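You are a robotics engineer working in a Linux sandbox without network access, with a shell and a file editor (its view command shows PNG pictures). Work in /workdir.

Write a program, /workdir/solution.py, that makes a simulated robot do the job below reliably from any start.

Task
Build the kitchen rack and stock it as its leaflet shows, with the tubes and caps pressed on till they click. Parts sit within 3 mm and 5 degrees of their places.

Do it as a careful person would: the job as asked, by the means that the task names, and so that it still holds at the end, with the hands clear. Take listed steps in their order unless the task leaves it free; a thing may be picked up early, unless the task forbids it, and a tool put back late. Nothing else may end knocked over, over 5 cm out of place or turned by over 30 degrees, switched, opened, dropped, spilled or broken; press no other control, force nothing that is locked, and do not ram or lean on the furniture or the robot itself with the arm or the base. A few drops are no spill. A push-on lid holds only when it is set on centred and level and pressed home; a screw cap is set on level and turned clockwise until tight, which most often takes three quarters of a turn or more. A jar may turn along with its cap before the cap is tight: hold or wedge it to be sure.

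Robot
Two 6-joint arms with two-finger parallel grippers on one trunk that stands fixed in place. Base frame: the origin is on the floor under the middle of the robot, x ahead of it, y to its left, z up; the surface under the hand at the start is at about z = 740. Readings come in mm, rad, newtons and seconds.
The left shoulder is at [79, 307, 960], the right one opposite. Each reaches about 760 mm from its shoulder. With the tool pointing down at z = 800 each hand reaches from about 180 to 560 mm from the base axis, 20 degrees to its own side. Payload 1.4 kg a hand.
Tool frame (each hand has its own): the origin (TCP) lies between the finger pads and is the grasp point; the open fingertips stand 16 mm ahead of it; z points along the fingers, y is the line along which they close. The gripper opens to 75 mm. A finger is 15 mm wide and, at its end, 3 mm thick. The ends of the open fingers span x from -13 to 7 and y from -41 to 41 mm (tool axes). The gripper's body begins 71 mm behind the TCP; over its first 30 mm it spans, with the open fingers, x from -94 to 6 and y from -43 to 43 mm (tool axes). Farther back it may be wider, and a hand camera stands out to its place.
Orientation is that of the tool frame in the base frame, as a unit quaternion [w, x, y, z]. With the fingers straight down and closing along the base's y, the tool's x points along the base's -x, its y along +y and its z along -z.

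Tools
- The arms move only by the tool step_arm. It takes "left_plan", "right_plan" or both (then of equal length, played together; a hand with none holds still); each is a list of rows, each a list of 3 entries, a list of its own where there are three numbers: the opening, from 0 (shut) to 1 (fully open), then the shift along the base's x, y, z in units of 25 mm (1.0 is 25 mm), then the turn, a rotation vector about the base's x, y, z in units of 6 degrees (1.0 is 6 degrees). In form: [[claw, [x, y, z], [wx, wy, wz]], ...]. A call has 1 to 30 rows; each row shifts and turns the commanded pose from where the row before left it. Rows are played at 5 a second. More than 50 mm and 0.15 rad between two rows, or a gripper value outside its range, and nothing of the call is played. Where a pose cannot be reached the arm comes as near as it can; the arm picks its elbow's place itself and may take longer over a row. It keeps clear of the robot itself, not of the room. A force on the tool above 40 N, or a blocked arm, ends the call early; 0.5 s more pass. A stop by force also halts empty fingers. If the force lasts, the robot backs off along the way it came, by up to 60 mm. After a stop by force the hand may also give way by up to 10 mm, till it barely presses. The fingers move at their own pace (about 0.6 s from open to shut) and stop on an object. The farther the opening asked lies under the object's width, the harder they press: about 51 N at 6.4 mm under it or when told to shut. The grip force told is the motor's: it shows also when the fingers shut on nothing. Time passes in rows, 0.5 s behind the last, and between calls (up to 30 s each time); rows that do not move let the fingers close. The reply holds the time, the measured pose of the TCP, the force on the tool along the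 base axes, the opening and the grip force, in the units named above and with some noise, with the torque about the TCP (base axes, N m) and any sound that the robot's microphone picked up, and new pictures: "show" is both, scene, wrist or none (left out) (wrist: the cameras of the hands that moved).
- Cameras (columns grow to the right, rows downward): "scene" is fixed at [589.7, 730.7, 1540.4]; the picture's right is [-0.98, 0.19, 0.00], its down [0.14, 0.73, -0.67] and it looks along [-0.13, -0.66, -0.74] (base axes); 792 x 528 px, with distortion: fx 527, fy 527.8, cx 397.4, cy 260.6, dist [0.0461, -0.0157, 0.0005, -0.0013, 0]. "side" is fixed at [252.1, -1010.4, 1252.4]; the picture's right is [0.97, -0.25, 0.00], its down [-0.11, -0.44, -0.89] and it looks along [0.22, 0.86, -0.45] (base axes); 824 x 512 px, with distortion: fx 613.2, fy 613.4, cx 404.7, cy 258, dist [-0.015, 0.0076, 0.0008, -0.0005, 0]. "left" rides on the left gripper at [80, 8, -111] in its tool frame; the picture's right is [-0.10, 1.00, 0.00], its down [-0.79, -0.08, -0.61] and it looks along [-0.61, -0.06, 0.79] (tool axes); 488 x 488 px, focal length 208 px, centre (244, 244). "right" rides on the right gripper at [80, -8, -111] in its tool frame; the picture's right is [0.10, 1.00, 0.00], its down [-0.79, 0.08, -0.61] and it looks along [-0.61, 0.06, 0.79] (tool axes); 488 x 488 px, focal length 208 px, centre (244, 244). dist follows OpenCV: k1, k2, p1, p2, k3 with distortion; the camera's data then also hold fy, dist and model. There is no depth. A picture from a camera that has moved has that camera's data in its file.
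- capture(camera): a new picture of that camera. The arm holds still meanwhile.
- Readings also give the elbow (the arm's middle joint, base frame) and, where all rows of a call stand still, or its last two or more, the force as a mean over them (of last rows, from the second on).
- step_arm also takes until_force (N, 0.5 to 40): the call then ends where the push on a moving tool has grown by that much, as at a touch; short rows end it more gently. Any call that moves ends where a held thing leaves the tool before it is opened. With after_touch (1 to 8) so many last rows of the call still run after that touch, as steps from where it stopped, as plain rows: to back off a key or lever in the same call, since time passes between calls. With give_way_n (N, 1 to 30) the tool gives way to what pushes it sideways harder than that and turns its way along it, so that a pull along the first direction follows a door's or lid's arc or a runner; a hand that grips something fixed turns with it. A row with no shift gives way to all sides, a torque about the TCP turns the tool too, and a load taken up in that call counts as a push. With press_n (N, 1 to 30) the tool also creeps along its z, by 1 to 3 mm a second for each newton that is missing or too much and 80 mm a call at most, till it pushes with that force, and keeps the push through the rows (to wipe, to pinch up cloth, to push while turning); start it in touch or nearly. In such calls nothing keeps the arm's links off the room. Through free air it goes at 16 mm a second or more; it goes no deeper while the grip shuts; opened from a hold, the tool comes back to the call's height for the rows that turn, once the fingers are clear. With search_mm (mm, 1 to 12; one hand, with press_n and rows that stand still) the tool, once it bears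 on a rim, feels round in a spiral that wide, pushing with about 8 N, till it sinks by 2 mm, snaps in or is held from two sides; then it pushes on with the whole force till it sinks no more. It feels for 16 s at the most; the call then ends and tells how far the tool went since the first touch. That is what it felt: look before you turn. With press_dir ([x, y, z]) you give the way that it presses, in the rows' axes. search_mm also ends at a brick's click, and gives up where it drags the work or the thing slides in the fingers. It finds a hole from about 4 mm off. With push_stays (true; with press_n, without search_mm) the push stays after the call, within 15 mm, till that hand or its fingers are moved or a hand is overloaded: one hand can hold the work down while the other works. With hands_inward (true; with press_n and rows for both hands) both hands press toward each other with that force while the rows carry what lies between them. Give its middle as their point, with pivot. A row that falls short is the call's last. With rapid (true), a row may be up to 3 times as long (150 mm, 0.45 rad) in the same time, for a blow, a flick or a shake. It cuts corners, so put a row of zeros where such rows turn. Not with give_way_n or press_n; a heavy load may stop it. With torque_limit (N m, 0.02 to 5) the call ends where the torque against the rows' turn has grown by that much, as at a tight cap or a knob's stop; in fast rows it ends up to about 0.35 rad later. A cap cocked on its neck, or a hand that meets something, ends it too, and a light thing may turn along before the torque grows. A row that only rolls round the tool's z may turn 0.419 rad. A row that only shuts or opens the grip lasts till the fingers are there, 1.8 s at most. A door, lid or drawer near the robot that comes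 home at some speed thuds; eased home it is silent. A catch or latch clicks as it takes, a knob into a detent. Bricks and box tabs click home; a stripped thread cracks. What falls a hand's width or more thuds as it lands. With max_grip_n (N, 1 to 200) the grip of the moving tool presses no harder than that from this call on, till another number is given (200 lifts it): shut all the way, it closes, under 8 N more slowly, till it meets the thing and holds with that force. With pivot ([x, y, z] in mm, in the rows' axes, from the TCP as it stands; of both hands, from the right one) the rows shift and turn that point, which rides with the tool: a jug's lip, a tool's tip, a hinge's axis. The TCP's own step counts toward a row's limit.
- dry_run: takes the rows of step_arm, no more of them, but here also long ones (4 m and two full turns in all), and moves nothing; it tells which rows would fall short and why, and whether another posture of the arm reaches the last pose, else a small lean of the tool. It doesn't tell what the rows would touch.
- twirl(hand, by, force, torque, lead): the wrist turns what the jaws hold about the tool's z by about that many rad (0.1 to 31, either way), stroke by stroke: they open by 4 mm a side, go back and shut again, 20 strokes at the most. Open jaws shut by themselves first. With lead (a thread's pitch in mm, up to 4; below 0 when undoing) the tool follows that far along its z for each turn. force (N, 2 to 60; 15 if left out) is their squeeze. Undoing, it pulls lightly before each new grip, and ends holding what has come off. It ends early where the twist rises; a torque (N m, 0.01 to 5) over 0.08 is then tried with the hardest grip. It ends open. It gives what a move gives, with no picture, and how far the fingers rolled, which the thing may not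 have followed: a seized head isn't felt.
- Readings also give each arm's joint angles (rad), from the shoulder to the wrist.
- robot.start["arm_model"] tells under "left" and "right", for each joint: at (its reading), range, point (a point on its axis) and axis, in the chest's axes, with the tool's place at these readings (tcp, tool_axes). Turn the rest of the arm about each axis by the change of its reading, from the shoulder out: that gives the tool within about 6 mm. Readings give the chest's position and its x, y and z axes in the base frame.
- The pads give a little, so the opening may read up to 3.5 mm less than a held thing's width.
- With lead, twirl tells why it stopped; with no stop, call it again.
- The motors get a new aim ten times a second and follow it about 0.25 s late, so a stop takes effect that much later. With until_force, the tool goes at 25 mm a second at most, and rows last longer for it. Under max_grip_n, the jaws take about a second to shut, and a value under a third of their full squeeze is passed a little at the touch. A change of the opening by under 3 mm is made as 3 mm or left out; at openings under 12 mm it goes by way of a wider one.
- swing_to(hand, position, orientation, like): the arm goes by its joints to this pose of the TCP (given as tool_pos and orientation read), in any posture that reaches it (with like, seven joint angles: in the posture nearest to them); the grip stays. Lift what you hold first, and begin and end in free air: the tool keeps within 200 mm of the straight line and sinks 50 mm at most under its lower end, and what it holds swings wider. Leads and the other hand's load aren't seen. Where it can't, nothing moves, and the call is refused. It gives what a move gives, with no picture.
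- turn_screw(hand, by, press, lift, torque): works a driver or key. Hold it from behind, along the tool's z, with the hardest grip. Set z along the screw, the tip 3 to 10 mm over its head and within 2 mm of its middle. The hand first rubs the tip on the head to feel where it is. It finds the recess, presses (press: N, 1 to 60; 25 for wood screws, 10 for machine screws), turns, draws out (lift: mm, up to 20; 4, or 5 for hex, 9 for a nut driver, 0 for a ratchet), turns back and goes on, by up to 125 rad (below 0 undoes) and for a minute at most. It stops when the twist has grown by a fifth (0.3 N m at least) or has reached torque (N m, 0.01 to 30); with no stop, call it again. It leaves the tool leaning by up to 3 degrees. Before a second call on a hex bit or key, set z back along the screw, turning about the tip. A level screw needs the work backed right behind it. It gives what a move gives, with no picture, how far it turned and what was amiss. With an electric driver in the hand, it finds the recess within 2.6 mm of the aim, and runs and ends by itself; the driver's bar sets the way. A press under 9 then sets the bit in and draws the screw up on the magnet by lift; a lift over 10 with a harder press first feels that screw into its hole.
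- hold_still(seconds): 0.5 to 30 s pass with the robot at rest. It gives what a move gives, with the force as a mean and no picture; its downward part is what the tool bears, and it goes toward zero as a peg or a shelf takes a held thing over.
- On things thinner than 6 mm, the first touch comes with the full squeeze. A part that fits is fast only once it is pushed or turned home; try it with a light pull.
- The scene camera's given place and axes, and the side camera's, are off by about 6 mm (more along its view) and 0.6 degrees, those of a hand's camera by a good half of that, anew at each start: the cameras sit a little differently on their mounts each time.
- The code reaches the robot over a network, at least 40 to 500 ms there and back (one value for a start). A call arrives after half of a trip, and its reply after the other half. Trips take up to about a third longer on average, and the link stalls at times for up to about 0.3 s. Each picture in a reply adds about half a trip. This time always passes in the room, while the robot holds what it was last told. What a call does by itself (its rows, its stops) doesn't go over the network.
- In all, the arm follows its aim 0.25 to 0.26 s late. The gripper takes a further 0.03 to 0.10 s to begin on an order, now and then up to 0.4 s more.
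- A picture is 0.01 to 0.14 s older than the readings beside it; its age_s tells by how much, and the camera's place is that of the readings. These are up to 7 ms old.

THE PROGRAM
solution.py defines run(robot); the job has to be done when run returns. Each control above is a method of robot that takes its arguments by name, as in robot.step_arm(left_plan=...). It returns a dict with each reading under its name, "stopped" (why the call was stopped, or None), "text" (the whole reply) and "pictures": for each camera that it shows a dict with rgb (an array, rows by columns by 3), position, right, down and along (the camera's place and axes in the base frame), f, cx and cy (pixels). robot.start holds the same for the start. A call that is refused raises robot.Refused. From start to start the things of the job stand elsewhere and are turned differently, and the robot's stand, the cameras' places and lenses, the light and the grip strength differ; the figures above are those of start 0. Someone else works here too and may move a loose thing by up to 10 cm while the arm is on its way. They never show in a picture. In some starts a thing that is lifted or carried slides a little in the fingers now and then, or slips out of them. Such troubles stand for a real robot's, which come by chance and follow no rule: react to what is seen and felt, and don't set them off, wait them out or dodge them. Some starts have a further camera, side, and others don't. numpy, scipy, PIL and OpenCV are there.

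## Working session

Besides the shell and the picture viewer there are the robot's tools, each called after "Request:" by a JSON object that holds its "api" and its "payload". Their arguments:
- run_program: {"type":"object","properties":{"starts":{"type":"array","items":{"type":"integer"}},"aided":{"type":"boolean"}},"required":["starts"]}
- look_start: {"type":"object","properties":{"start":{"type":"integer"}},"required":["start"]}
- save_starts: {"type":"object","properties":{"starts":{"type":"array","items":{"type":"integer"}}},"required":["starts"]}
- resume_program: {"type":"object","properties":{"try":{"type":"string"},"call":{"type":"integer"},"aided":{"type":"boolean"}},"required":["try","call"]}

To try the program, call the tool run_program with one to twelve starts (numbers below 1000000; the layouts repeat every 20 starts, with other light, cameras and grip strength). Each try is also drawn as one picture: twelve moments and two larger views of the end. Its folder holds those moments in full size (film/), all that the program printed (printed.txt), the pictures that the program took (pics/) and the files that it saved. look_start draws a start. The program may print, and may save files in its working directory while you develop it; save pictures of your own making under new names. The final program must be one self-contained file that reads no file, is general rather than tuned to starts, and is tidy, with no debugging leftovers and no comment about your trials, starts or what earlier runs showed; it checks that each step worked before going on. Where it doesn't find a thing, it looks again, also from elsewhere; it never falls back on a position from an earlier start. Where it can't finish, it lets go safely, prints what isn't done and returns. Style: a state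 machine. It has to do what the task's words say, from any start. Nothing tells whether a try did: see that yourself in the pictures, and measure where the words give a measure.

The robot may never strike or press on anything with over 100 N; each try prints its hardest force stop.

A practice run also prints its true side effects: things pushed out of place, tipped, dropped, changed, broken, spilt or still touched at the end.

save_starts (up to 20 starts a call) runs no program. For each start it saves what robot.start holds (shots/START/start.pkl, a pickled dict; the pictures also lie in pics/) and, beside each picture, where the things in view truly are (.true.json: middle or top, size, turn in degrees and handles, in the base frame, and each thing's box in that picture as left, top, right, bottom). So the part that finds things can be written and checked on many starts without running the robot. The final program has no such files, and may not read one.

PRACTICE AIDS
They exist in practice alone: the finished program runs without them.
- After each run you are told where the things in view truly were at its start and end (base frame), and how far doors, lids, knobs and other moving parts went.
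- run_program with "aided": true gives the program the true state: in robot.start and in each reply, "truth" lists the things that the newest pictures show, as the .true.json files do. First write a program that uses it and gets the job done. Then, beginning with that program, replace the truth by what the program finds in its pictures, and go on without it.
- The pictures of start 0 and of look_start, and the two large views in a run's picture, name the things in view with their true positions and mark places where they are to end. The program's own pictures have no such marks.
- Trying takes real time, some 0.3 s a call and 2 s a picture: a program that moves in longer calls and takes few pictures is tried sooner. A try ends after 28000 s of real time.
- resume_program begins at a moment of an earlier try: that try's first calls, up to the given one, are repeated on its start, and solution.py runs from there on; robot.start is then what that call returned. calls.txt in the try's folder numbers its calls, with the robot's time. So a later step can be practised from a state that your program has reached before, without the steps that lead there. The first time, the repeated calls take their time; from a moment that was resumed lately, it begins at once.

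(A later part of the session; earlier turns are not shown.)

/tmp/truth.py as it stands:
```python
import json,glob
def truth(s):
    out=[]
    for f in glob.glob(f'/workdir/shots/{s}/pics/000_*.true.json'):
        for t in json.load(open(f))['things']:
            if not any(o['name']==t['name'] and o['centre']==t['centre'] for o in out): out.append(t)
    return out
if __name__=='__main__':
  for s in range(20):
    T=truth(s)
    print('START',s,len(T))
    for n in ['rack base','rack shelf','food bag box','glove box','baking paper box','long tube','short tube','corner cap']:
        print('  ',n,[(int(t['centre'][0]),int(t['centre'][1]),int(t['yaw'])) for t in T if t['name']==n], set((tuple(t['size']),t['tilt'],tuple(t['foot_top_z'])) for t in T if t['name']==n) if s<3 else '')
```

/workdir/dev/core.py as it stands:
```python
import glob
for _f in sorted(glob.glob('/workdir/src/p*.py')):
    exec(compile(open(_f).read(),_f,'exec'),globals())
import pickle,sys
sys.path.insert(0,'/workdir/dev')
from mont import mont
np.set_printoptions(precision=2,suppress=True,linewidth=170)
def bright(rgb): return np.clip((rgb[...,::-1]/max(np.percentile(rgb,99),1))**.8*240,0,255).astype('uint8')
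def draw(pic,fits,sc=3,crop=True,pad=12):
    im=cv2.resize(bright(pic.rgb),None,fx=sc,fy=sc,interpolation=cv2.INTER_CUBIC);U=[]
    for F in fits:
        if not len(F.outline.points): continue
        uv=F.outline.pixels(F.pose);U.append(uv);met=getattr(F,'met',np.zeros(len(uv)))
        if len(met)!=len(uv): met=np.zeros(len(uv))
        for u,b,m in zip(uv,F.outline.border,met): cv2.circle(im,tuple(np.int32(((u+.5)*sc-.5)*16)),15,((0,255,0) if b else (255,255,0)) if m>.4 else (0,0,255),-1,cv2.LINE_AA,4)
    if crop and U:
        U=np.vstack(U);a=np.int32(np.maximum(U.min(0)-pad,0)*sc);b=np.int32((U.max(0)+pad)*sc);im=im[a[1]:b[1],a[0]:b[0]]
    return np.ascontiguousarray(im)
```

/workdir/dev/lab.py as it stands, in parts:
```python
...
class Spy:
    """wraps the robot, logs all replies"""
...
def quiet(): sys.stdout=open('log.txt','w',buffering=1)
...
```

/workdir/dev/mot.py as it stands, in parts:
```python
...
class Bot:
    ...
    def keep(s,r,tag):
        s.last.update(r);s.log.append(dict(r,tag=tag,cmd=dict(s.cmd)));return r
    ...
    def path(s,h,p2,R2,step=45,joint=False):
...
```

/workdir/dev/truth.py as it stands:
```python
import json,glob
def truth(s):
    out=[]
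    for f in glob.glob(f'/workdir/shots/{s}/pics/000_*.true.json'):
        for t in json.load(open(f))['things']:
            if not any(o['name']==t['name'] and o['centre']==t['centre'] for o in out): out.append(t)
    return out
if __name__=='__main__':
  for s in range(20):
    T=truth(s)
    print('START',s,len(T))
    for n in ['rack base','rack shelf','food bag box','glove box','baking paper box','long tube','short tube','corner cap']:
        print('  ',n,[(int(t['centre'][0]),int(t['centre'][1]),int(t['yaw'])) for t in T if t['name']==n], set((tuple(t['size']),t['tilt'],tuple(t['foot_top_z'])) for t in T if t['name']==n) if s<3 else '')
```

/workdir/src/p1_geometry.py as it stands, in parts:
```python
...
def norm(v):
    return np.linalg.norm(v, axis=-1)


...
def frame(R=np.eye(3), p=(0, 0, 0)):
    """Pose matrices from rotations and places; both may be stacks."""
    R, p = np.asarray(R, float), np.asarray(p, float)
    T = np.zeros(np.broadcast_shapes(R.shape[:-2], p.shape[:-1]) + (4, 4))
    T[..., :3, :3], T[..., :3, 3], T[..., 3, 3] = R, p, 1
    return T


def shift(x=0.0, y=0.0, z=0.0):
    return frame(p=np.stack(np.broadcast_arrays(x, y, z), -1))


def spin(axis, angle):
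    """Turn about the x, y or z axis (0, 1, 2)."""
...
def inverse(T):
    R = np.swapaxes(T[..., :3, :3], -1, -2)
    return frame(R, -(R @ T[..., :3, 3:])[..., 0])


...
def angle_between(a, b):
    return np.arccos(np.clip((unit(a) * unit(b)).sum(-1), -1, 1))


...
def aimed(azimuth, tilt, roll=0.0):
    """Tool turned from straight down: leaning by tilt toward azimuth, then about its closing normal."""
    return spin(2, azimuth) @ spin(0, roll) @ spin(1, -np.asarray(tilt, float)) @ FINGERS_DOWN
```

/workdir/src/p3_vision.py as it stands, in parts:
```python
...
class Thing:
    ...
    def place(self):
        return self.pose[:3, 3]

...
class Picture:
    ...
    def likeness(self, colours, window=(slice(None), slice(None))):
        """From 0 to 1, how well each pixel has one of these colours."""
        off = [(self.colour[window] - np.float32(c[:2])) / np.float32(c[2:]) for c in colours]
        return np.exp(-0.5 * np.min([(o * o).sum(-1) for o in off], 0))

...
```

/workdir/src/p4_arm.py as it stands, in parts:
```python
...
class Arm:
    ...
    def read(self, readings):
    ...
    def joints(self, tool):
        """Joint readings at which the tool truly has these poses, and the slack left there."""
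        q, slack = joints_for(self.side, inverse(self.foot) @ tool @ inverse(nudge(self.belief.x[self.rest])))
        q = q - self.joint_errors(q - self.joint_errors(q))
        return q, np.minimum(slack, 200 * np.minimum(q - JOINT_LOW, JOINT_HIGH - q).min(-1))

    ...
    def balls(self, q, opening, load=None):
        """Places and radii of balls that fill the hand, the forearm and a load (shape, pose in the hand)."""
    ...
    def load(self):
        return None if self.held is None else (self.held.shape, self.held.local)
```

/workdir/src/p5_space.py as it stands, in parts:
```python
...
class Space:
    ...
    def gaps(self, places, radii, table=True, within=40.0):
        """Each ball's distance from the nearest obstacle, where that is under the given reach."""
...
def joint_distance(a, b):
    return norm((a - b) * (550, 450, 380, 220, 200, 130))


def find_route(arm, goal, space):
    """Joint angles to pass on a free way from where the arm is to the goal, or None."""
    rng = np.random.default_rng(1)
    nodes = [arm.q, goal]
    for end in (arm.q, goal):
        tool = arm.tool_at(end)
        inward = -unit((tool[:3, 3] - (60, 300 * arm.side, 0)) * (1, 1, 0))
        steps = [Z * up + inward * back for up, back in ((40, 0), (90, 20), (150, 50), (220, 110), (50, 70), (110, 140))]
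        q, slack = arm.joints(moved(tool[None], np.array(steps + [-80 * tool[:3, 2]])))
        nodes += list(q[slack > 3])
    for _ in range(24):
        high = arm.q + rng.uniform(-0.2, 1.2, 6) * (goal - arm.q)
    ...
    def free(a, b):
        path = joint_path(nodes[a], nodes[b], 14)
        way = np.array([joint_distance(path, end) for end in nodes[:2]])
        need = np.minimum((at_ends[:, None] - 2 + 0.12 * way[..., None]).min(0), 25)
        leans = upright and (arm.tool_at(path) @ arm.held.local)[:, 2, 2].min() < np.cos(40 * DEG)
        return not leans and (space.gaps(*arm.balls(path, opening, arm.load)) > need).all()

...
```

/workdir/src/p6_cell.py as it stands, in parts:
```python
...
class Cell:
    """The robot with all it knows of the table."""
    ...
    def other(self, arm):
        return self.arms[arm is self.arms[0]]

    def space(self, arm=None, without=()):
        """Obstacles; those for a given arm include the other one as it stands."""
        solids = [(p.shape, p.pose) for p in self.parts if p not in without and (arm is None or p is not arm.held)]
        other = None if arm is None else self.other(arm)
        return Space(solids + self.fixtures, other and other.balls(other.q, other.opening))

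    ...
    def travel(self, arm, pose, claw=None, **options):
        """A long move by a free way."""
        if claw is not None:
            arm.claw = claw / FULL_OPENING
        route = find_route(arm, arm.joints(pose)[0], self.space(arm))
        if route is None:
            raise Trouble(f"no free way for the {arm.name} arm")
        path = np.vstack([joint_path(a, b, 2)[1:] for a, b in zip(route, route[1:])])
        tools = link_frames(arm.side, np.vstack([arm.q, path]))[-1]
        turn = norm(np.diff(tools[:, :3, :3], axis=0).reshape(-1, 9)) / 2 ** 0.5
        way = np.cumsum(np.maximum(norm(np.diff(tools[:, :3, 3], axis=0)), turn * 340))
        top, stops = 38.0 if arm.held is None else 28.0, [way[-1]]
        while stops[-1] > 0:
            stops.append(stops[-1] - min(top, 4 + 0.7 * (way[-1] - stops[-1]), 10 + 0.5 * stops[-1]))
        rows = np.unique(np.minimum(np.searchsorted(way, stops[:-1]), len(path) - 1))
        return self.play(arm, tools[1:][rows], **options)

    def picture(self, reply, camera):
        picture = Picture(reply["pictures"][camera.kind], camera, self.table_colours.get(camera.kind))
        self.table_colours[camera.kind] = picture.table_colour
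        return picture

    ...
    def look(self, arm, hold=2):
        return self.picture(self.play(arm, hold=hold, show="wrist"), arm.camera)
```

```bash
cd /workdir; grep -v "  look" runs/017_start19/log.txt | cut -c1-170
```

```text
grip 10 0.0 0.0 0.0 point [ 0. 74. 13.] place tool z [ 0.  0. -1.] x [-0.  1.  0.] pick z [-0. -0. -1.] opening 20.0
     truth base ([550.0, 193.0, 757.0], -85.0, 0) mine [553.  192.7 759. ] -85.3 0.0
#17 t35.8 settled: pos [478.99 185.91 765.25] miss [-0.28  0.06  0.25] 0.20 lead [-0.61  0.84  1.64] F [ 5.5 -1.6 -1.6] w 20.5 g 0.1  
#18 t37.4 shut: pos [479.09 186.33 765.35] miss [-0.18  0.48  0.35] 0.20 lead [-0.71  0.44  1.54] F [ 3.81 -0.78 -0.52] w 2.3 g 57.8  
     truth base ([547.0, 194.0, 823.0], -85.0, 1) mine [549.4 193.5 825.8] 94.5 1.0
#20 t40.9 lifted: pos [475.77 185.95 832.42]  lead [2.32 1.31 4.05] F [ 0.72 -0.47 -4.53] w 2.3 g 58.2  
     truth base ([258.0, 20.0, 802.0], 91.0, 0) mine [256.3  19.9 805.1] -89.5 0.3
#26 t58.4 down: pos [328.56  22.38 765.47] miss [-0.55  0.53  1.42] 0.25 lead [-0.84 -1.29 -3.  ] F [1.  0.9 5. ] w 2.3 g 57.8  
     truth base ([256.0, 22.0, 757.0], 91.0, 0) mine [254.8  20.7 759. ] -89.8 0.0
     truth yellow box ([709.0, 182.0, 760.0], -87.0, 0) mine [715.7 182.5 760. ] -87.0 0.0
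===== top 9 slack 7.496760915160905
#37 t80.4 touch: pos [715.77 209.   798.48] miss [0.49 0.12 2.56] 0.34 lead [ 1.82 -0.68 -0.91] F [-9.4  0.7  1.5] w 0.0 g 39.9  
#38 t81.8 pressed: pos [714.79 209.41 793.87] miss [-0.49  0.54 -2.05] 0.27 lead [-21.67   2.3  -24.04] F [-5.9 -0.9  7. ] w 0.0 g 39.8  
#39 t83.8 dragged: pos [690.65 212.98 790.82] miss [-24.63   4.1   -5.1 ] 0.35 lead [-24.6    2.47 -22.42] F [ 6.  -1.   6.8] w 0.0 g 38.9  
     truth yellow box ([709.0, 182.0, 760.0], -87.0, 0) mine [715.5 182.6 760. ] -87.2 0.0
     truth yellow box ([709.0, 182.0, 760.0], -87.0, 0) mine [715.5 182.6 760. ] -87.2 0.0
===== top 14 slack 15.58770441114666
#45 t93.7 touch: pos [709.79 208.49 797.  ] miss [ 0.42 -0.16  1.12] 0.14 lead [ 2.59 -0.09 -2.68] F [ 0.6 -0.3  2.8] w 0.0 g 39.9  
#46 t95.0 pressed: pos [709.94 206.89 787.99] miss [ 0.56 -1.76 -7.88] 0.95 lead [-37.85   6.98 -37.73] F [ 5.1 -0.1 12.3] w 0.0 g 39.5  
#47 t97.1 dragged: pos [687.02 210.81 788.22] miss [-22.35   2.16  -7.65] 0.94 lead [-40.52   6.   -35.99] F [ 3.9 -0.6 12.4] w 0.0 g 39.6  
     truth yellow box ([710.0, 182.0, 760.0], -87.0, 0) mine [710.  182.4 760. ] -87.7 0.0
     truth yellow box ([710.0, 182.0, 760.0], -87.0, 0) mine [710.  182.4 760. ] -87.7 0.0
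===== hook slack 44.145699342727426
#53 t110.3 touch: pos [732.78 211.34 786.09] miss [ 1.6  -0.29  3.63] 0.40 lead [-0.73 -0.56 -3.24] F [-6.  -0.2  2.9] w 0.0 g 39.2  
#54 t111.7 pressed: pos [733.01 212.   784.65] miss [1.83 0.37 2.2 ] 1.11 lead [ -6.14  -0.12 -11.21] F [-7.7 -0.3  5.4] w 0.0 g 39.7  
#55 t113.8 dragged: pos [708.5  214.47 783.7 ] miss [-22.68   2.84   1.24] 1.92 lead [ -7.42   0.87 -11.9 ] F [ 8.2 -1.1 -1.4] w 0.0 g 39.6  
     truth yellow box ([689.0, 182.0, 760.0], -82.0, 0) mine [709.2 182.7 760. ] -87.3 0.0
#56 t115.9 dragged: pos [684.03 219.07 783.4 ] miss [-47.15   7.44   0.94] 2.21 lead [ -7.88  -0.35 -11.1 ] F [ 7.5 -1.  -0.5] w 0.0 g 39.8  
     truth yellow box ([666.0, 186.0, 760.0], -80.0, 0) mine [709.2 182.7 760. ] -87.3 0.0
     truth yellow box ([666.0, 186.0, 760.0], -80.0, 0) mine [709.2 182.7 760. ] -87.3 0.0
===== hook slack 94.40934288099885
#62 t125.7 touch: pos [683.83 218.91 786.55] miss [ 1.72 -0.16  4.08] 0.79 lead [-2.4  -0.26 -7.48] F [-0.9  0.4  3.8] w 0.0 g 39.4  
#63 t127.1 pressed: pos [683.45 219.26 785.67] miss [1.34 0.19 3.2 ] 0.81 lead [ -7.29  -0.02 -15.46] F [ 1.4 -0.1  5. ] w 0.0 g 39.4  
#64 t129.1 dragged: pos [661.43 221.54 784.65] miss [-20.68   2.46   2.19] 1.55 lead [-10.74   1.22 -15.98] F [ 4.7 -0.1  0.5] w 0.0 g 40.1  
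     truth yellow box ([647.0, 187.0, 760.0], -78.0, 0) mine [664.7 185.5 760. ] -79.5 0.0
#65 t131.2 dragged: pos [637.12 224.68 784.65] miss [-44.98   5.61   2.19] 1.47 lead [-11.18   1.37 -15.6 ] F [ 6.2 -1.9 -0.6] w 0.0 g 39.9  
     truth yellow box ([623.0, 190.0, 760.0], -77.0, 0) mine [664.7 185.5 760. ] -79.5 0.0
     truth yellow box ([622.0, 190.0, 760.0], -76.0, 0) mine [664.7 185.5 760. ] -79.5 0.0
grip 15 3.6988930205755324 3.3100041316866435 0.0 point [ 0.  0. 26.] place tool z [ 0.41 -0.41 -0.82] x [-0.58  0.58 -0.57] pick z [ 0.23 -0.53 -0.81] opening 75.0
     truth yellow box ([622.0, 190.0, 760.0], -76.0, 0) mine [622.1 189.3 760. ] -76.2 0.0
#78 t155.5 settled: pos [625.02 192.95 771.35] miss [ 4.12 -0.07  3.27] 0.92 lead [-1.16 -0.92  0.55] F [-2.9  0.3 -1.3] w 75.0 g 0.1  
#79 t158.9 shut: pos [623.19 192.26 773.06] miss [ 2.28 -0.75  4.98] 0.63 lead [ 0.84 -0.52 -1.35] F [ 0.38 -0.15  0.61] w 58.2 g 7.1  
     truth yellow box ([622.0, 191.0, 804.0], -76.0, 0) mine [624.4 190.1 806.2] -76.2 6.6
#81 t162.2 lifted: pos [622.59 192.13 819.17]  lead [ 1.44 -0.5   3.69] F [-2.52 -0.39 -3.05] w 58.2 g 6.4  
     truth yellow box ([622.0, 191.0, 804.0], -76.0, 0) mine [624.2 190.1 806.3] -76.1 6.2
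#84 t169.7 grip 15: pos [622.44 192.03 819.85]  lead [ 1.54 -0.2   2.59] F [-3.82  0.19 -2.44] w 57.6 g 14.1  
#85 t171.9 grip 25: pos [622.03 192.01 819.59]  lead [ 1.74 -0.    2.29] F [ 4.46 -0.18 -1.57] w 57.1 g 20.9  
#88 t178.9 down: pos [448.07 202.61 775.43] miss [-0.45  0.73  2.34] 0.49 lead [ 3.45 -0.28 -1.47] F [0.8 1.1 1.2] w 56.3 g 21.4  
     truth yellow box ([452.0, 202.0, 760.0], -46.0, 0) mine [450.5 199.3 760. ] -45.7 0.0
```

```bash
cd /workdir; python3 - <<'E'
s=open('src/p6_cell.py').read()
s+='''
    def park(self, arm):
        """Takes an arm up and out of the other's way."""
        pose = shift(250, 470 * arm.side, 1040) @ aimed(42 * DEG * arm.side, 0)
        if norm(arm.pose[:3, 3] - pose[:3, 3]) > 40:
            self.travel(arm, pose)

    def view(self, arm, target, distance=330.0, toward=-Z):
        """Takes a picture of a place, looking as nearly along the given way as the arm can."""
        self.park(self.other(arm))
        azimuth, tilt, roll = np.mgrid[0:360:30, 0:76:12.5, 0:360:30].reshape(3, -1) * DEG
        sight = frame(p=target) @ aimed(azimuth, tilt) @ spin(2, roll)
        tools = sight @ shift(z=-distance) @ spin(0, 12 * DEG) @ inverse(arm.camera.local)
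        q, slack = arm.joints(tools)
        cost = angle_between(sight[:, :3, 2], toward) / DEG + joint_distance(q, arm.q) / 40 + np.maximum(30 - slack, 0)
        order = [i for i in np.argsort(cost) if slack[i] > 8][:150]
        if order:
            room = self.space(arm).gaps(*arm.balls(q[order], arm.opening, arm.load)).min(1)
            if room.max() > 30:
                self.travel(arm, tools[order[np.argmax(room > 30)]])
                return self.look(arm)
        return None
'''
open('src/p6_cell.py','w').write(s)
s=open('src/p5_space.py').read()
s=s.replace('''def find_route(arm, goal, space):
    """Joint angles to pass on a free way from where the arm is to the goal, or None."""
    rng = np.random.default_rng(1)
''','''def find_route(arm, goal, space, room):
    """Joint angles to pass from where the arm is to the goal, with this much room but at the ends; or None."""
    rng = np.random.default_rng(room)
''').replace("need = np.minimum((at_ends[:, None] - 2 + 0.12 * way[..., None]).min(0), 25)","need = np.minimum((at_ends[:, None] - 2 + room / 250 * way[..., None]).min(0), room)")
open('src/p5_space.py','w').write(s)
s=open('src/p6_cell.py').read()
s=s.replace('''        route = find_route(arm, arm.joints(pose)[0], self.space(arm))
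        if route is None:
''','''        routes = (find_route(arm, arm.joints(pose)[0], self.space(arm), room) for room in (30, 20, 12, 6))
        route = next((route for route in routes if route is not None), None)
        if route is None:
''')
open('src/p6_cell.py','w').write(s)
E
cat > solution.py <<'E'
import sys
sys.path.insert(0,'/workdir/dev')
from lab import *
def run(robot):
    quiet();robot=Spy(robot);c=Cell(robot);L,R=c.arms;keep=[robot.start]
    for a in c.arms: c.park(a)
    keep.append(robot.capture(camera='scene'))
    for a in c.arms:
        for x,y in ((330,420),(620,400),(650,130),(380,120)):
            p=c.view(a,np.array([x,y*a.side,750.]));print(a.name,x,y,p and (p.camera.place.round(),p.camera.pose[:3,2]),a.pose[:3,3],robot.last['t']);keep.append(robot.last)
    pickle.dump(keep,open('log.pkl','wb'))
E
```

```text
(no output)
```

Request:
{"api": "run_program", "payload": {"starts": [22,43,66,88,113,139]}}

```text
start 22: the program ran to its end; ended at 42 s after 20 calls; force stops 0; side effects: none; picture: runs/018_start22/film.png
truly, at the start (base frame, mm): rack base middle [558.0, 62.0, 757.0], turned -89.0 degrees; rack shelf middle [772.0, 413.0, 762.0], turned 20.0 degrees; rack shelf middle [773.0, -294.0, 762.0], turned -2.0 degrees; food bag box middle [541.0, 390.0, 765.0], turned -85.0 degrees; glove box middle [519.0, -259.0, 758.0], turned 125.0 degrees; baking paper box middle [693.0, 71.0, 760.0], turned -93.0 degrees; long tube middle [350.0, 304.0, 751.0], turned -127.0 degrees; short tube middle [244.0, -227.0, 751.0], turned 93.0 degrees; corner cap middle [332.0, 151.0, 750.0], turned 39.0 degrees; long tube middle [477.0, 227.0, 751.0], turned -91.0 degrees; short tube middle [428.0, 21.0, 751.0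], turned -126.0 degrees; corner cap middle [692.0, 195.0, 750.0], turned -102.0 degrees; long tube middle [320.0, 427.0, 751.0], turned -99.0 degrees; short tube middle [430.0, -83.0, 751.0], turned 60.0 degrees; corner cap middle [649.0, -118.0, 750.0], turned -152.0 degrees; long tube middle [619.0, 235.0, 751.0], turned 53.0 degrees
truly, at the end (base frame, mm): rack base middle [558.0, 62.0, 757.0], turned -89.0 degrees; rack shelf middle [772.0, 413.0, 762.0], turned 20.0 degrees; rack shelf middle [773.0, -294.0, 762.0], turned -2.0 degrees; food bag box middle [541.0, 390.0, 765.0], turned -85.0 degrees; glove box middle [519.0, -259.0, 758.0], turned 125.0 degrees; baking paper box middle [693.0, 71.0, 760.0], turned -93.0 degrees; long tube middle [350.0, 304.0, 751.0], turned -127.0 degrees; short tube middle [244.0, -227.0, 751.0], turned 93.0 degrees; corner cap middle [332.0, 151.0, 750.0], turned 39.0 degrees; long tube middle [477.0, 227.0, 751.0], turned -91.0 degrees; short tube middle [428.0, 21.0, 751.0], turned -126.0 degrees; corner cap middle [692.0, 195.0, 750.0], turned -102.0 degrees; long tube middle [320.0, 427.0, 751.0], turned -99.0 degrees; short tube middle [430.0, -83.0, 751.0], turned 60.0 degrees; corner cap middle [649.0, -118.0, 750.0], turned -152.0 degrees; long tube middle [619.0, 235.0, 751.0], turned 53.0 degrees

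start 43: the program ran to its end; ended at 45 s after 22 calls; force stops 0; side effects: none; picture: runs/018_start43/film.png
truly, at the start (base frame, mm): rack base middle [614.0, 82.0, 757.0], turned 87.0 degrees; rack shelf middle [702.0, 365.0, 762.0], turned -95.0 degrees; rack shelf middle [563.0, -223.0, 762.0], turned -84.0 degrees; food bag box middle [563.0, 321.0, 765.0], turned -90.0 degrees; glove box middle [365.0, -400.0, 758.0], turned -8.0 degrees; baking paper box middle [760.0, -31.0, 760.0], turned -89.0 degrees; long tube middle [423.0, 149.0, 751.0], turned -110.0 degrees; short tube middle [366.0, 28.0, 751.0], turned 64.0 degrees; corner cap middle [327.0, 316.0, 750.0], turned -122.0 degrees; long tube middle [458.0, 371.0, 751.0], turned 97.0 degrees; short tube middle [461.0, 5.0, 751.0], turned -119.0 degrees; corner cap middle [464.0, 223.0, 750.0], turned 162.0 degrees; long tube middle [576.0, 493.0, 751.0], turned 174.0 degrees; short tube middle [497.0, -82.0, 751.0], turned 25.0 degrees; corner cap middle [491.0, 280.0, 750.0], turned 120.0 degrees; long tube middle [406.0, 285.0, 751.0], turned -100.0 degrees
truly, at the end (base frame, mm): rack base middle [614.0, 82.0, 757.0], turned 87.0 degrees; rack shelf middle [702.0, 365.0, 762.0], turned -95.0 degrees; rack shelf middle [563.0, -223.0, 762.0], turned -84.0 degrees; food bag box middle [563.0, 321.0, 765.0], turned -90.0 degrees; glove box middle [365.0, -400.0, 758.0], turned -8.0 degrees; baking paper box middle [760.0, -31.0, 760.0], turned -89.0 degrees; long tube middle [423.0, 149.0, 751.0], turned -110.0 degrees; short tube middle [366.0, 28.0, 751.0], turned 64.0 degrees; corner cap middle [327.0, 316.0, 750.0], turned -122.0 degrees; long tube middle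 [458.0, 371.0, 751.0], turned 97.0 degrees; short tube middle [461.0, 5.0, 751.0], turned -119.0 degrees; corner cap middle [464.0, 223.0, 750.0], turned 162.0 degrees; long tube middle [576.0, 493.0, 751.0], turned 174.0 degrees; short tube middle [497.0, -82.0, 751.0], turned 25.0 degrees; corner cap middle [491.0, 280.0, 750.0], turned 120.0 degrees; long tube middle [406.0, 285.0, 751.0], turned -100.0 degrees

start 66: the program ran to its end; ended at 48 s after 20 calls; force stops 0; side effects: none; picture: runs/018_start66/film.png
truly, at the start (base frame, mm): rack base middle [551.0, 110.0, 757.0], turned -90.0 degrees; rack shelf middle [668.0, 392.0, 762.0], turned -90.0 degrees; rack shelf middle [753.0, -274.0, 762.0], turned 99.0 degrees; food bag box middle [518.0, 430.0, 765.0], turned 73.0 degrees; glove box middle [360.0, 80.0, 758.0], turned 43.0 degrees; baking paper box middle [693.0, 70.0, 760.0], turned -92.0 degrees; long tube middle [407.0, 347.0, 751.0], turned -60.0 degrees; short tube middle [599.0, -39.0, 751.0], turned -75.0 degrees; corner cap middle [406.0, 267.0, 750.0], turned -132.0 degrees; long tube middle [559.0, 602.0, 751.0], turned -77.0 degrees; short tube middle [624.0, -105.0, 751.0], turned 57.0 degrees; corner cap middle [379.0, -89.0, 750.0], turned 151.0 degrees; long tube middle [409.0, 454.0, 751.0], turned -129.0 degrees; short tube middle [448.0, -141.0, 751.0], turned -149.0 degrees; corner cap middle [383.0, -203.0, 750.0], turned 126.0 degrees; long tube middle [483.0, 277.0, 751.0], turned -89.0 degrees
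truly, at the end (base frame, mm): rack base middle [551.0, 110.0, 757.0], turned -90.0 degrees; rack shelf middle [668.0, 392.0, 762.0], turned -90.0 degrees; rack shelf middle [753.0, -274.0, 762.0], turned 99.0 degrees; food bag box middle [518.0, 430.0, 765.0], turned 73.0 degrees; glove box middle [360.0, 80.0, 758.0], turned 43.0 degrees; baking paper box middle [693.0, 70.0, 760.0], turned -92.0 degrees; long tube middle [407.0, 347.0, 751.0], turned -60.0 degrees; short tube middle [599.0, -39.0, 751.0], turned -75.0 degrees; corner cap middle [406.0, 267.0, 750.0], turned -132.0 degrees; long tube middle [559.0, 602.0, 751.0], turned -77.0 degrees; short tube middle [624.0, -105.0, 751.0], turned 57.0 degrees; corner cap middle [379.0, -89.0, 750.0], turned 151.0 degrees; long tube middle [409.0, 454.0, 751.0], turned -129.0 degrees; short tube middle [448.0, -141.0, 751.0], turned -149.0 degrees; corner cap middle [383.0, -203.0, 750.0], turned 126.0 degrees; long tube middle [483.0, 277.0, 751.0], turned -89.0 degrees

start 88: the program ran to its end; ended at 46 s after 20 calls; force stops 0; side effects: none; picture: runs/018_start88/film.png
truly, at the start (base frame, mm): rack base middle [522.0, 2.0, 757.0], turned -88.0 degrees; rack shelf middle [767.0, 319.0, 762.0], turned 0.0 degrees; rack shelf middle [682.0, -367.0, 762.0], turned 91.0 degrees; food bag box middle [460.0, 177.0, 765.0], turned 176.0 degrees; glove box middle [490.0, -200.0, 758.0], turned -24.0 degrees; baking paper box middle [668.0, 132.0, 760.0], turned 75.0 degrees; long tube middle [619.0, 382.0, 751.0], turned 138.0 degrees; short tube middle [304.0, 136.0, 751.0], turned -109.0 degrees; corner cap middle [445.0, 380.0, 750.0], turned 59.0 degrees; long tube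 middle [491.0, 314.0, 751.0], turned -120.0 degrees; short tube middle [366.0, -97.0, 751.0], turned -76.0 degrees; corner cap middle [359.0, 61.0, 750.0], turned 94.0 degrees; long tube middle [516.0, 466.0, 751.0], turned 30.0 degrees; short tube middle [412.0, -304.0, 751.0], turned -58.0 degrees; corner cap middle [563.0, 243.0, 750.0], turned 119.0 degrees; long tube middle [278.0, 225.0, 751.0], turned 121.0 degrees
truly, at the end (base frame, mm): rack base middle [522.0, 2.0, 757.0], turned -88.0 degrees; rack shelf middle [767.0, 319.0, 762.0], turned 0.0 degrees; rack shelf middle [682.0, -367.0, 762.0], turned 91.0 degrees; food bag box middle [460.0, 177.0, 765.0], turned 176.0 degrees; glove box middle [490.0, -200.0, 758.0], turned -24.0 degrees; baking paper box middle [668.0, 132.0, 760.0], turned 75.0 degrees; long tube middle [619.0, 382.0, 751.0], turned 138.0 degrees; short tube middle [304.0, 136.0, 751.0], turned -109.0 degrees; corner cap middle [445.0, 380.0, 750.0], turned 59.0 degrees; long tube middle [491.0, 314.0, 751.0], turned -120.0 degrees; short tube middle [366.0, -97.0, 751.0], turned -76.0 degrees; corner cap middle [359.0, 61.0, 750.0], turned 94.0 degrees; long tube middle [516.0, 466.0, 751.0], turned 30.0 degrees; short tube middle [412.0, -304.0, 751.0], turned -58.0 degrees; corner cap middle [563.0, 243.0, 750.0], turned 119.0 degrees; long tube middle [278.0, 225.0, 751.0], turned 121.0 degrees

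start 113: the program ran to its end; ended at 49 s after 24 calls; force stops 0; side effects: none; picture: runs/018_start113/film.png
truly, at the start (base frame, mm): rack base middle [560.0, 78.0, 757.0], turned -93.0 degrees; rack shelf middle [717.0, 480.0, 762.0], turned 139.0 degrees; rack shelf middle [760.0, -280.0, 762.0], turned 82.0 degrees; food bag box middle [497.0, 425.0, 765.0], turned -106.0 degrees; glove box middle [496.0, -190.0, 758.0], turned -89.0 degrees; baking paper box middle [699.0, 141.0, 760.0], turned -94.0 degrees; long tube middle [462.0, 246.0, 751.0], turned 106.0 degrees; short tube middle [338.0, 216.0, 751.0], turned -89.0 degrees; corner cap middle [688.0, -24.0, 750.0], turned -7.0 degrees; long tube middle [384.0, 102.0, 751.0], turned 81.0 degrees; short tube middle [633.0, -118.0, 751.0], turned 17.0 degrees; corner cap middle [716.0, 305.0, 750.0], turned 8.0 degrees; long tube middle [262.0, 323.0, 751.0], turned 106.0 degrees; short tube middle [333.0, -111.0, 751.0], turned 134.0 degrees; corner cap middle [372.0, -44.0, 750.0], turned 66.0 degrees; long tube middle [565.0, 282.0, 751.0], turned -67.0 degrees
truly, at the end (base frame, mm): rack base middle [560.0, 78.0, 757.0], turned -93.0 degrees; rack shelf middle [717.0, 480.0, 762.0], turned 139.0 degrees; rack shelf middle [760.0, -280.0, 762.0], turned 82.0 degrees; food bag box middle [497.0, 425.0, 765.0], turned -106.0 degrees; glove box middle [496.0, -190.0, 758.0], turned -89.0 degrees; baking paper box middle [699.0, 141.0, 760.0], turned -94.0 degrees; long tube middle [462.0, 246.0, 751.0], turned 106.0 degrees; short tube middle [338.0, 216.0, 751.0], turned -89.0 degrees; corner cap middle [688.0, -24.0, 750.0], turned -7.0 degrees; long tube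 middle [384.0, 102.0, 751.0], turned 81.0 degrees; short tube middle [633.0, -118.0, 751.0], turned 17.0 degrees; corner cap middle [716.0, 305.0, 750.0], turned 8.0 degrees; long tube middle [262.0, 323.0, 751.0], turned 106.0 degrees; short tube middle [333.0, -111.0, 751.0], turned 134.0 degrees; corner cap middle [372.0, -44.0, 750.0], turned 66.0 degrees; long tube middle [565.0, 282.0, 751.0], turned -67.0 degrees

start 139: the program ran to its end; ended at 48 s after 23 calls; force stops 0; side effects: none; picture: runs/018_start139/film.png
truly, at the start (base frame, mm): rack base middle [550.0, 193.0, 757.0], turned -85.0 degrees; rack shelf middle [657.0, 463.0, 762.0], turned -88.0 degrees; rack shelf middle [711.0, -222.0, 762.0], turned -157.0 degrees; food bag box middle [521.0, 464.0, 765.0], turned -88.0 degrees; glove box middle [501.0, -206.0, 758.0], turned 68.0 degrees; baking paper box middle [709.0, 182.0, 760.0], turned -87.0 degrees; long tube middle [375.0, 156.0, 751.0], turned 14.0 degrees; short tube middle [410.0, -14.0, 751.0], turned 120.0 degrees; corner cap middle [438.0, 324.0, 750.0], turned -92.0 degrees; long tube middle [279.0, 521.0, 751.0], turned -129.0 degrees; short tube middle [376.0, -127.0, 751.0], turned -61.0 degrees; corner cap middle [432.0, 420.0, 750.0], turned -169.0 degrees; long tube middle [382.0, 275.0, 751.0], turned -153.0 degrees; short tube middle [356.0, -307.0, 751.0], turned 64.0 degrees; corner cap middle [421.0, 494.0, 750.0], turned 49.0 degrees; long tube middle [292.0, 306.0, 751.0], turned -49.0 degrees
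truly, at the end (base frame, mm): rack base middle [550.0, 193.0, 757.0], turned -85.0 degrees; rack shelf middle [657.0, 463.0, 762.0], turned -88.0 degrees; rack shelf middle [711.0, -222.0, 762.0], turned -157.0 degrees; food bag box middle [521.0, 464.0, 765.0], turned -88.0 degrees; glove box middle [501.0, -206.0, 758.0], turned 68.0 degrees; baking paper box middle [709.0, 182.0, 760.0], turned -87.0 degrees; long tube middle [375.0, 156.0, 751.0], turned 14.0 degrees; short tube middle [410.0, -14.0, 751.0], turned 120.0 degrees; corner cap middle [438.0, 324.0, 750.0], turned -92.0 degrees; long tube middle [279.0, 521.0, 751.0], turned -129.0 degrees; short tube middle [376.0, -127.0, 751.0], turned -61.0 degrees; corner cap middle [432.0, 420.0, 750.0], turned -169.0 degrees; long tube middle [382.0, 275.0, 751.0], turned -153.0 degrees; short tube middle [356.0, -307.0, 751.0], turned 64.0 degrees; corner cap middle [421.0, 494.0, 750.0], turned 49.0 degrees; long tube middle [292.0, 306.0, 751.0], turned -49.0 degrees
```

```bash
cd /workdir; cut -c1-170 runs/018_start22/log.txt; cd dev; python3 -c "
from lab import *
k=pickle.load(open('/workdir/runs/018_start66/log.pkl','rb'));print(k[1].keys())
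ims=[bright(list(r['pictures'].values())[0]['rgb']) for r in k[2:]]
cv2.imwrite('/tmp/v.png',np.vstack([np.hstack([cv2.resize(i,(350,350),interpolation=cv2.INTER_AREA) for i in ims[j:j+4]]) for j in (0,4)]))"
```

```text
left 330 420 (array([ 342.,  403., 1074.]), array([ 0.12, -0.14, -0.98])) [360.7  380.05 939.85] 10.4
left 620 400 (array([ 569.,  351., 1065.]), array([ 0.31, -0.05, -0.95])) [613.52 340.08 935.2 ] 14.1
left 650 130 (array([ 543.,  186., 1041.]), array([ 0.37, -0.39, -0.84])) [593.95 129.51 927.03] 17.6
left 380 120 (array([ 395.,  108., 1072.]), array([-0.07, -0.2 , -0.98])) [383.07  77.7  939.26] 21.3
right 330 420 (array([ 325., -408., 1073.]), array([ 0.16,  0.13, -0.98])) [ 348.77 -386.04  940.03] 30.8
right 620 400 (array([ 552., -354., 1062.]), array([ 0.34,  0.03, -0.94])) [ 600.76 -346.25  934.32] 34.6
right 650 130 (array([ 526., -192., 1039.]), array([ 0.41,  0.39, -0.82])) [ 581.36 -135.07  927.26] 38.3
right 380 120 (array([ 379., -118., 1072.]), array([-0.05,  0.22, -0.97])) [370.58 -84.87 939.47] 42.0
dict_keys(['stopped', 'text', 'taken', 'pictures'])
```

View /tmp/v.png

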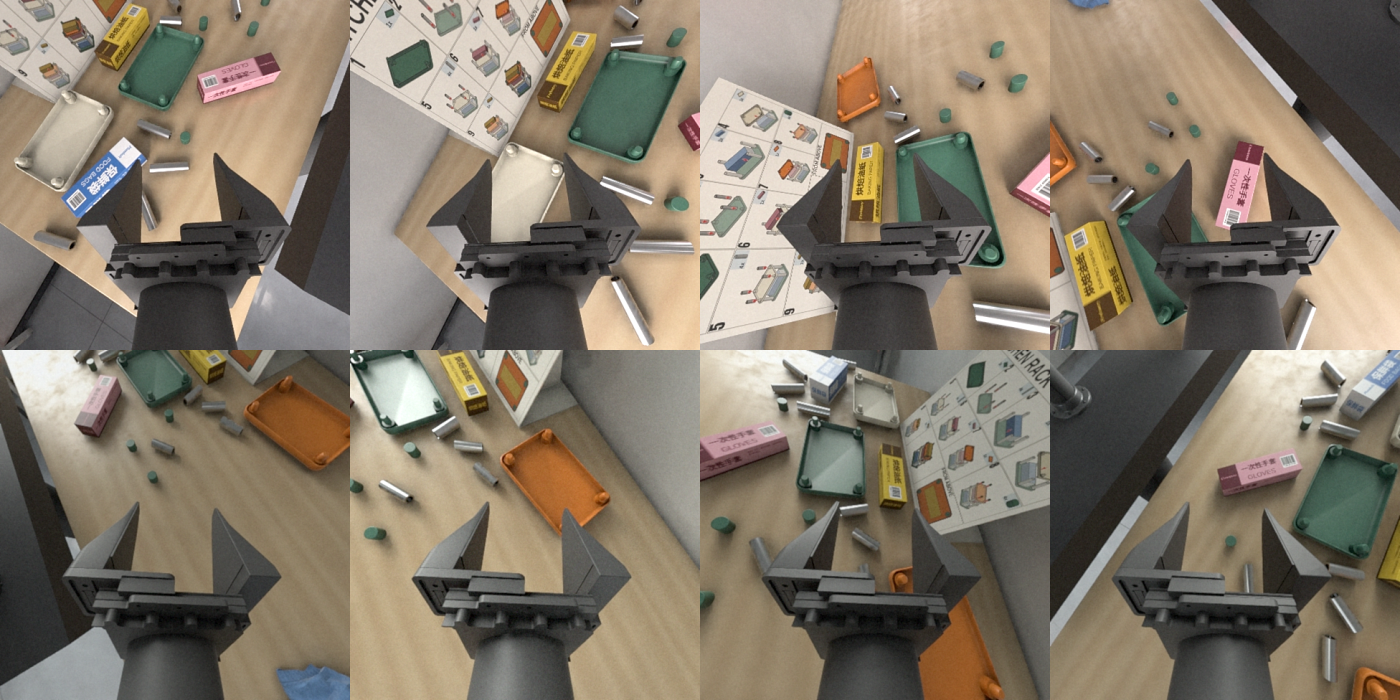

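```bash
cd /workdir/dev; sed -i 's/spin(0, 12 \* DEG) @ inverse(arm.camera.local)/spin(0, -12 * DEG) @ inverse(arm.camera.local)/' ../src/p6_cell.py; cat > det0.py <<'E'
from lab import *
ims=[]
for s,i in ((22,2),(43,5),(66,8),(88,4),(113,5),(139,9)):
    k=pickle.load(open(f'/workdir/runs/018_start{s}/log.pkl','rb'))
    class Rb: start=k[0]
    c=Cell(Rb);r=k[i]
    for a in c.arms: a.read(r)
    arm=c.arms[i>=6];p=c.picture(r,arm.camera);print(s,p.table_colour,p.noise)
    ims.append(np.vstack([bright(p.rgb)[:330],np.uint8(np.dstack([p.likeness(STEEL)]*3)*255)[:330]]))
cv2.imwrite('/tmp/v.png',np.vstack([np.hstack(ims[:3]),np.hstack(ims[3:])]))
E
python3 det0.py
```

```text
22 [ 0.08 -0.2 ] 3.3612823
43 [ 0.09 -0.22] 1.969986
66 [ 0.12 -0.26] 3.988861
88 [ 0.18 -0.21] 2.6981125
113 [ 0.12 -0.22] 2.6057892
139 [ 0.11 -0.26] 2.4500732
```

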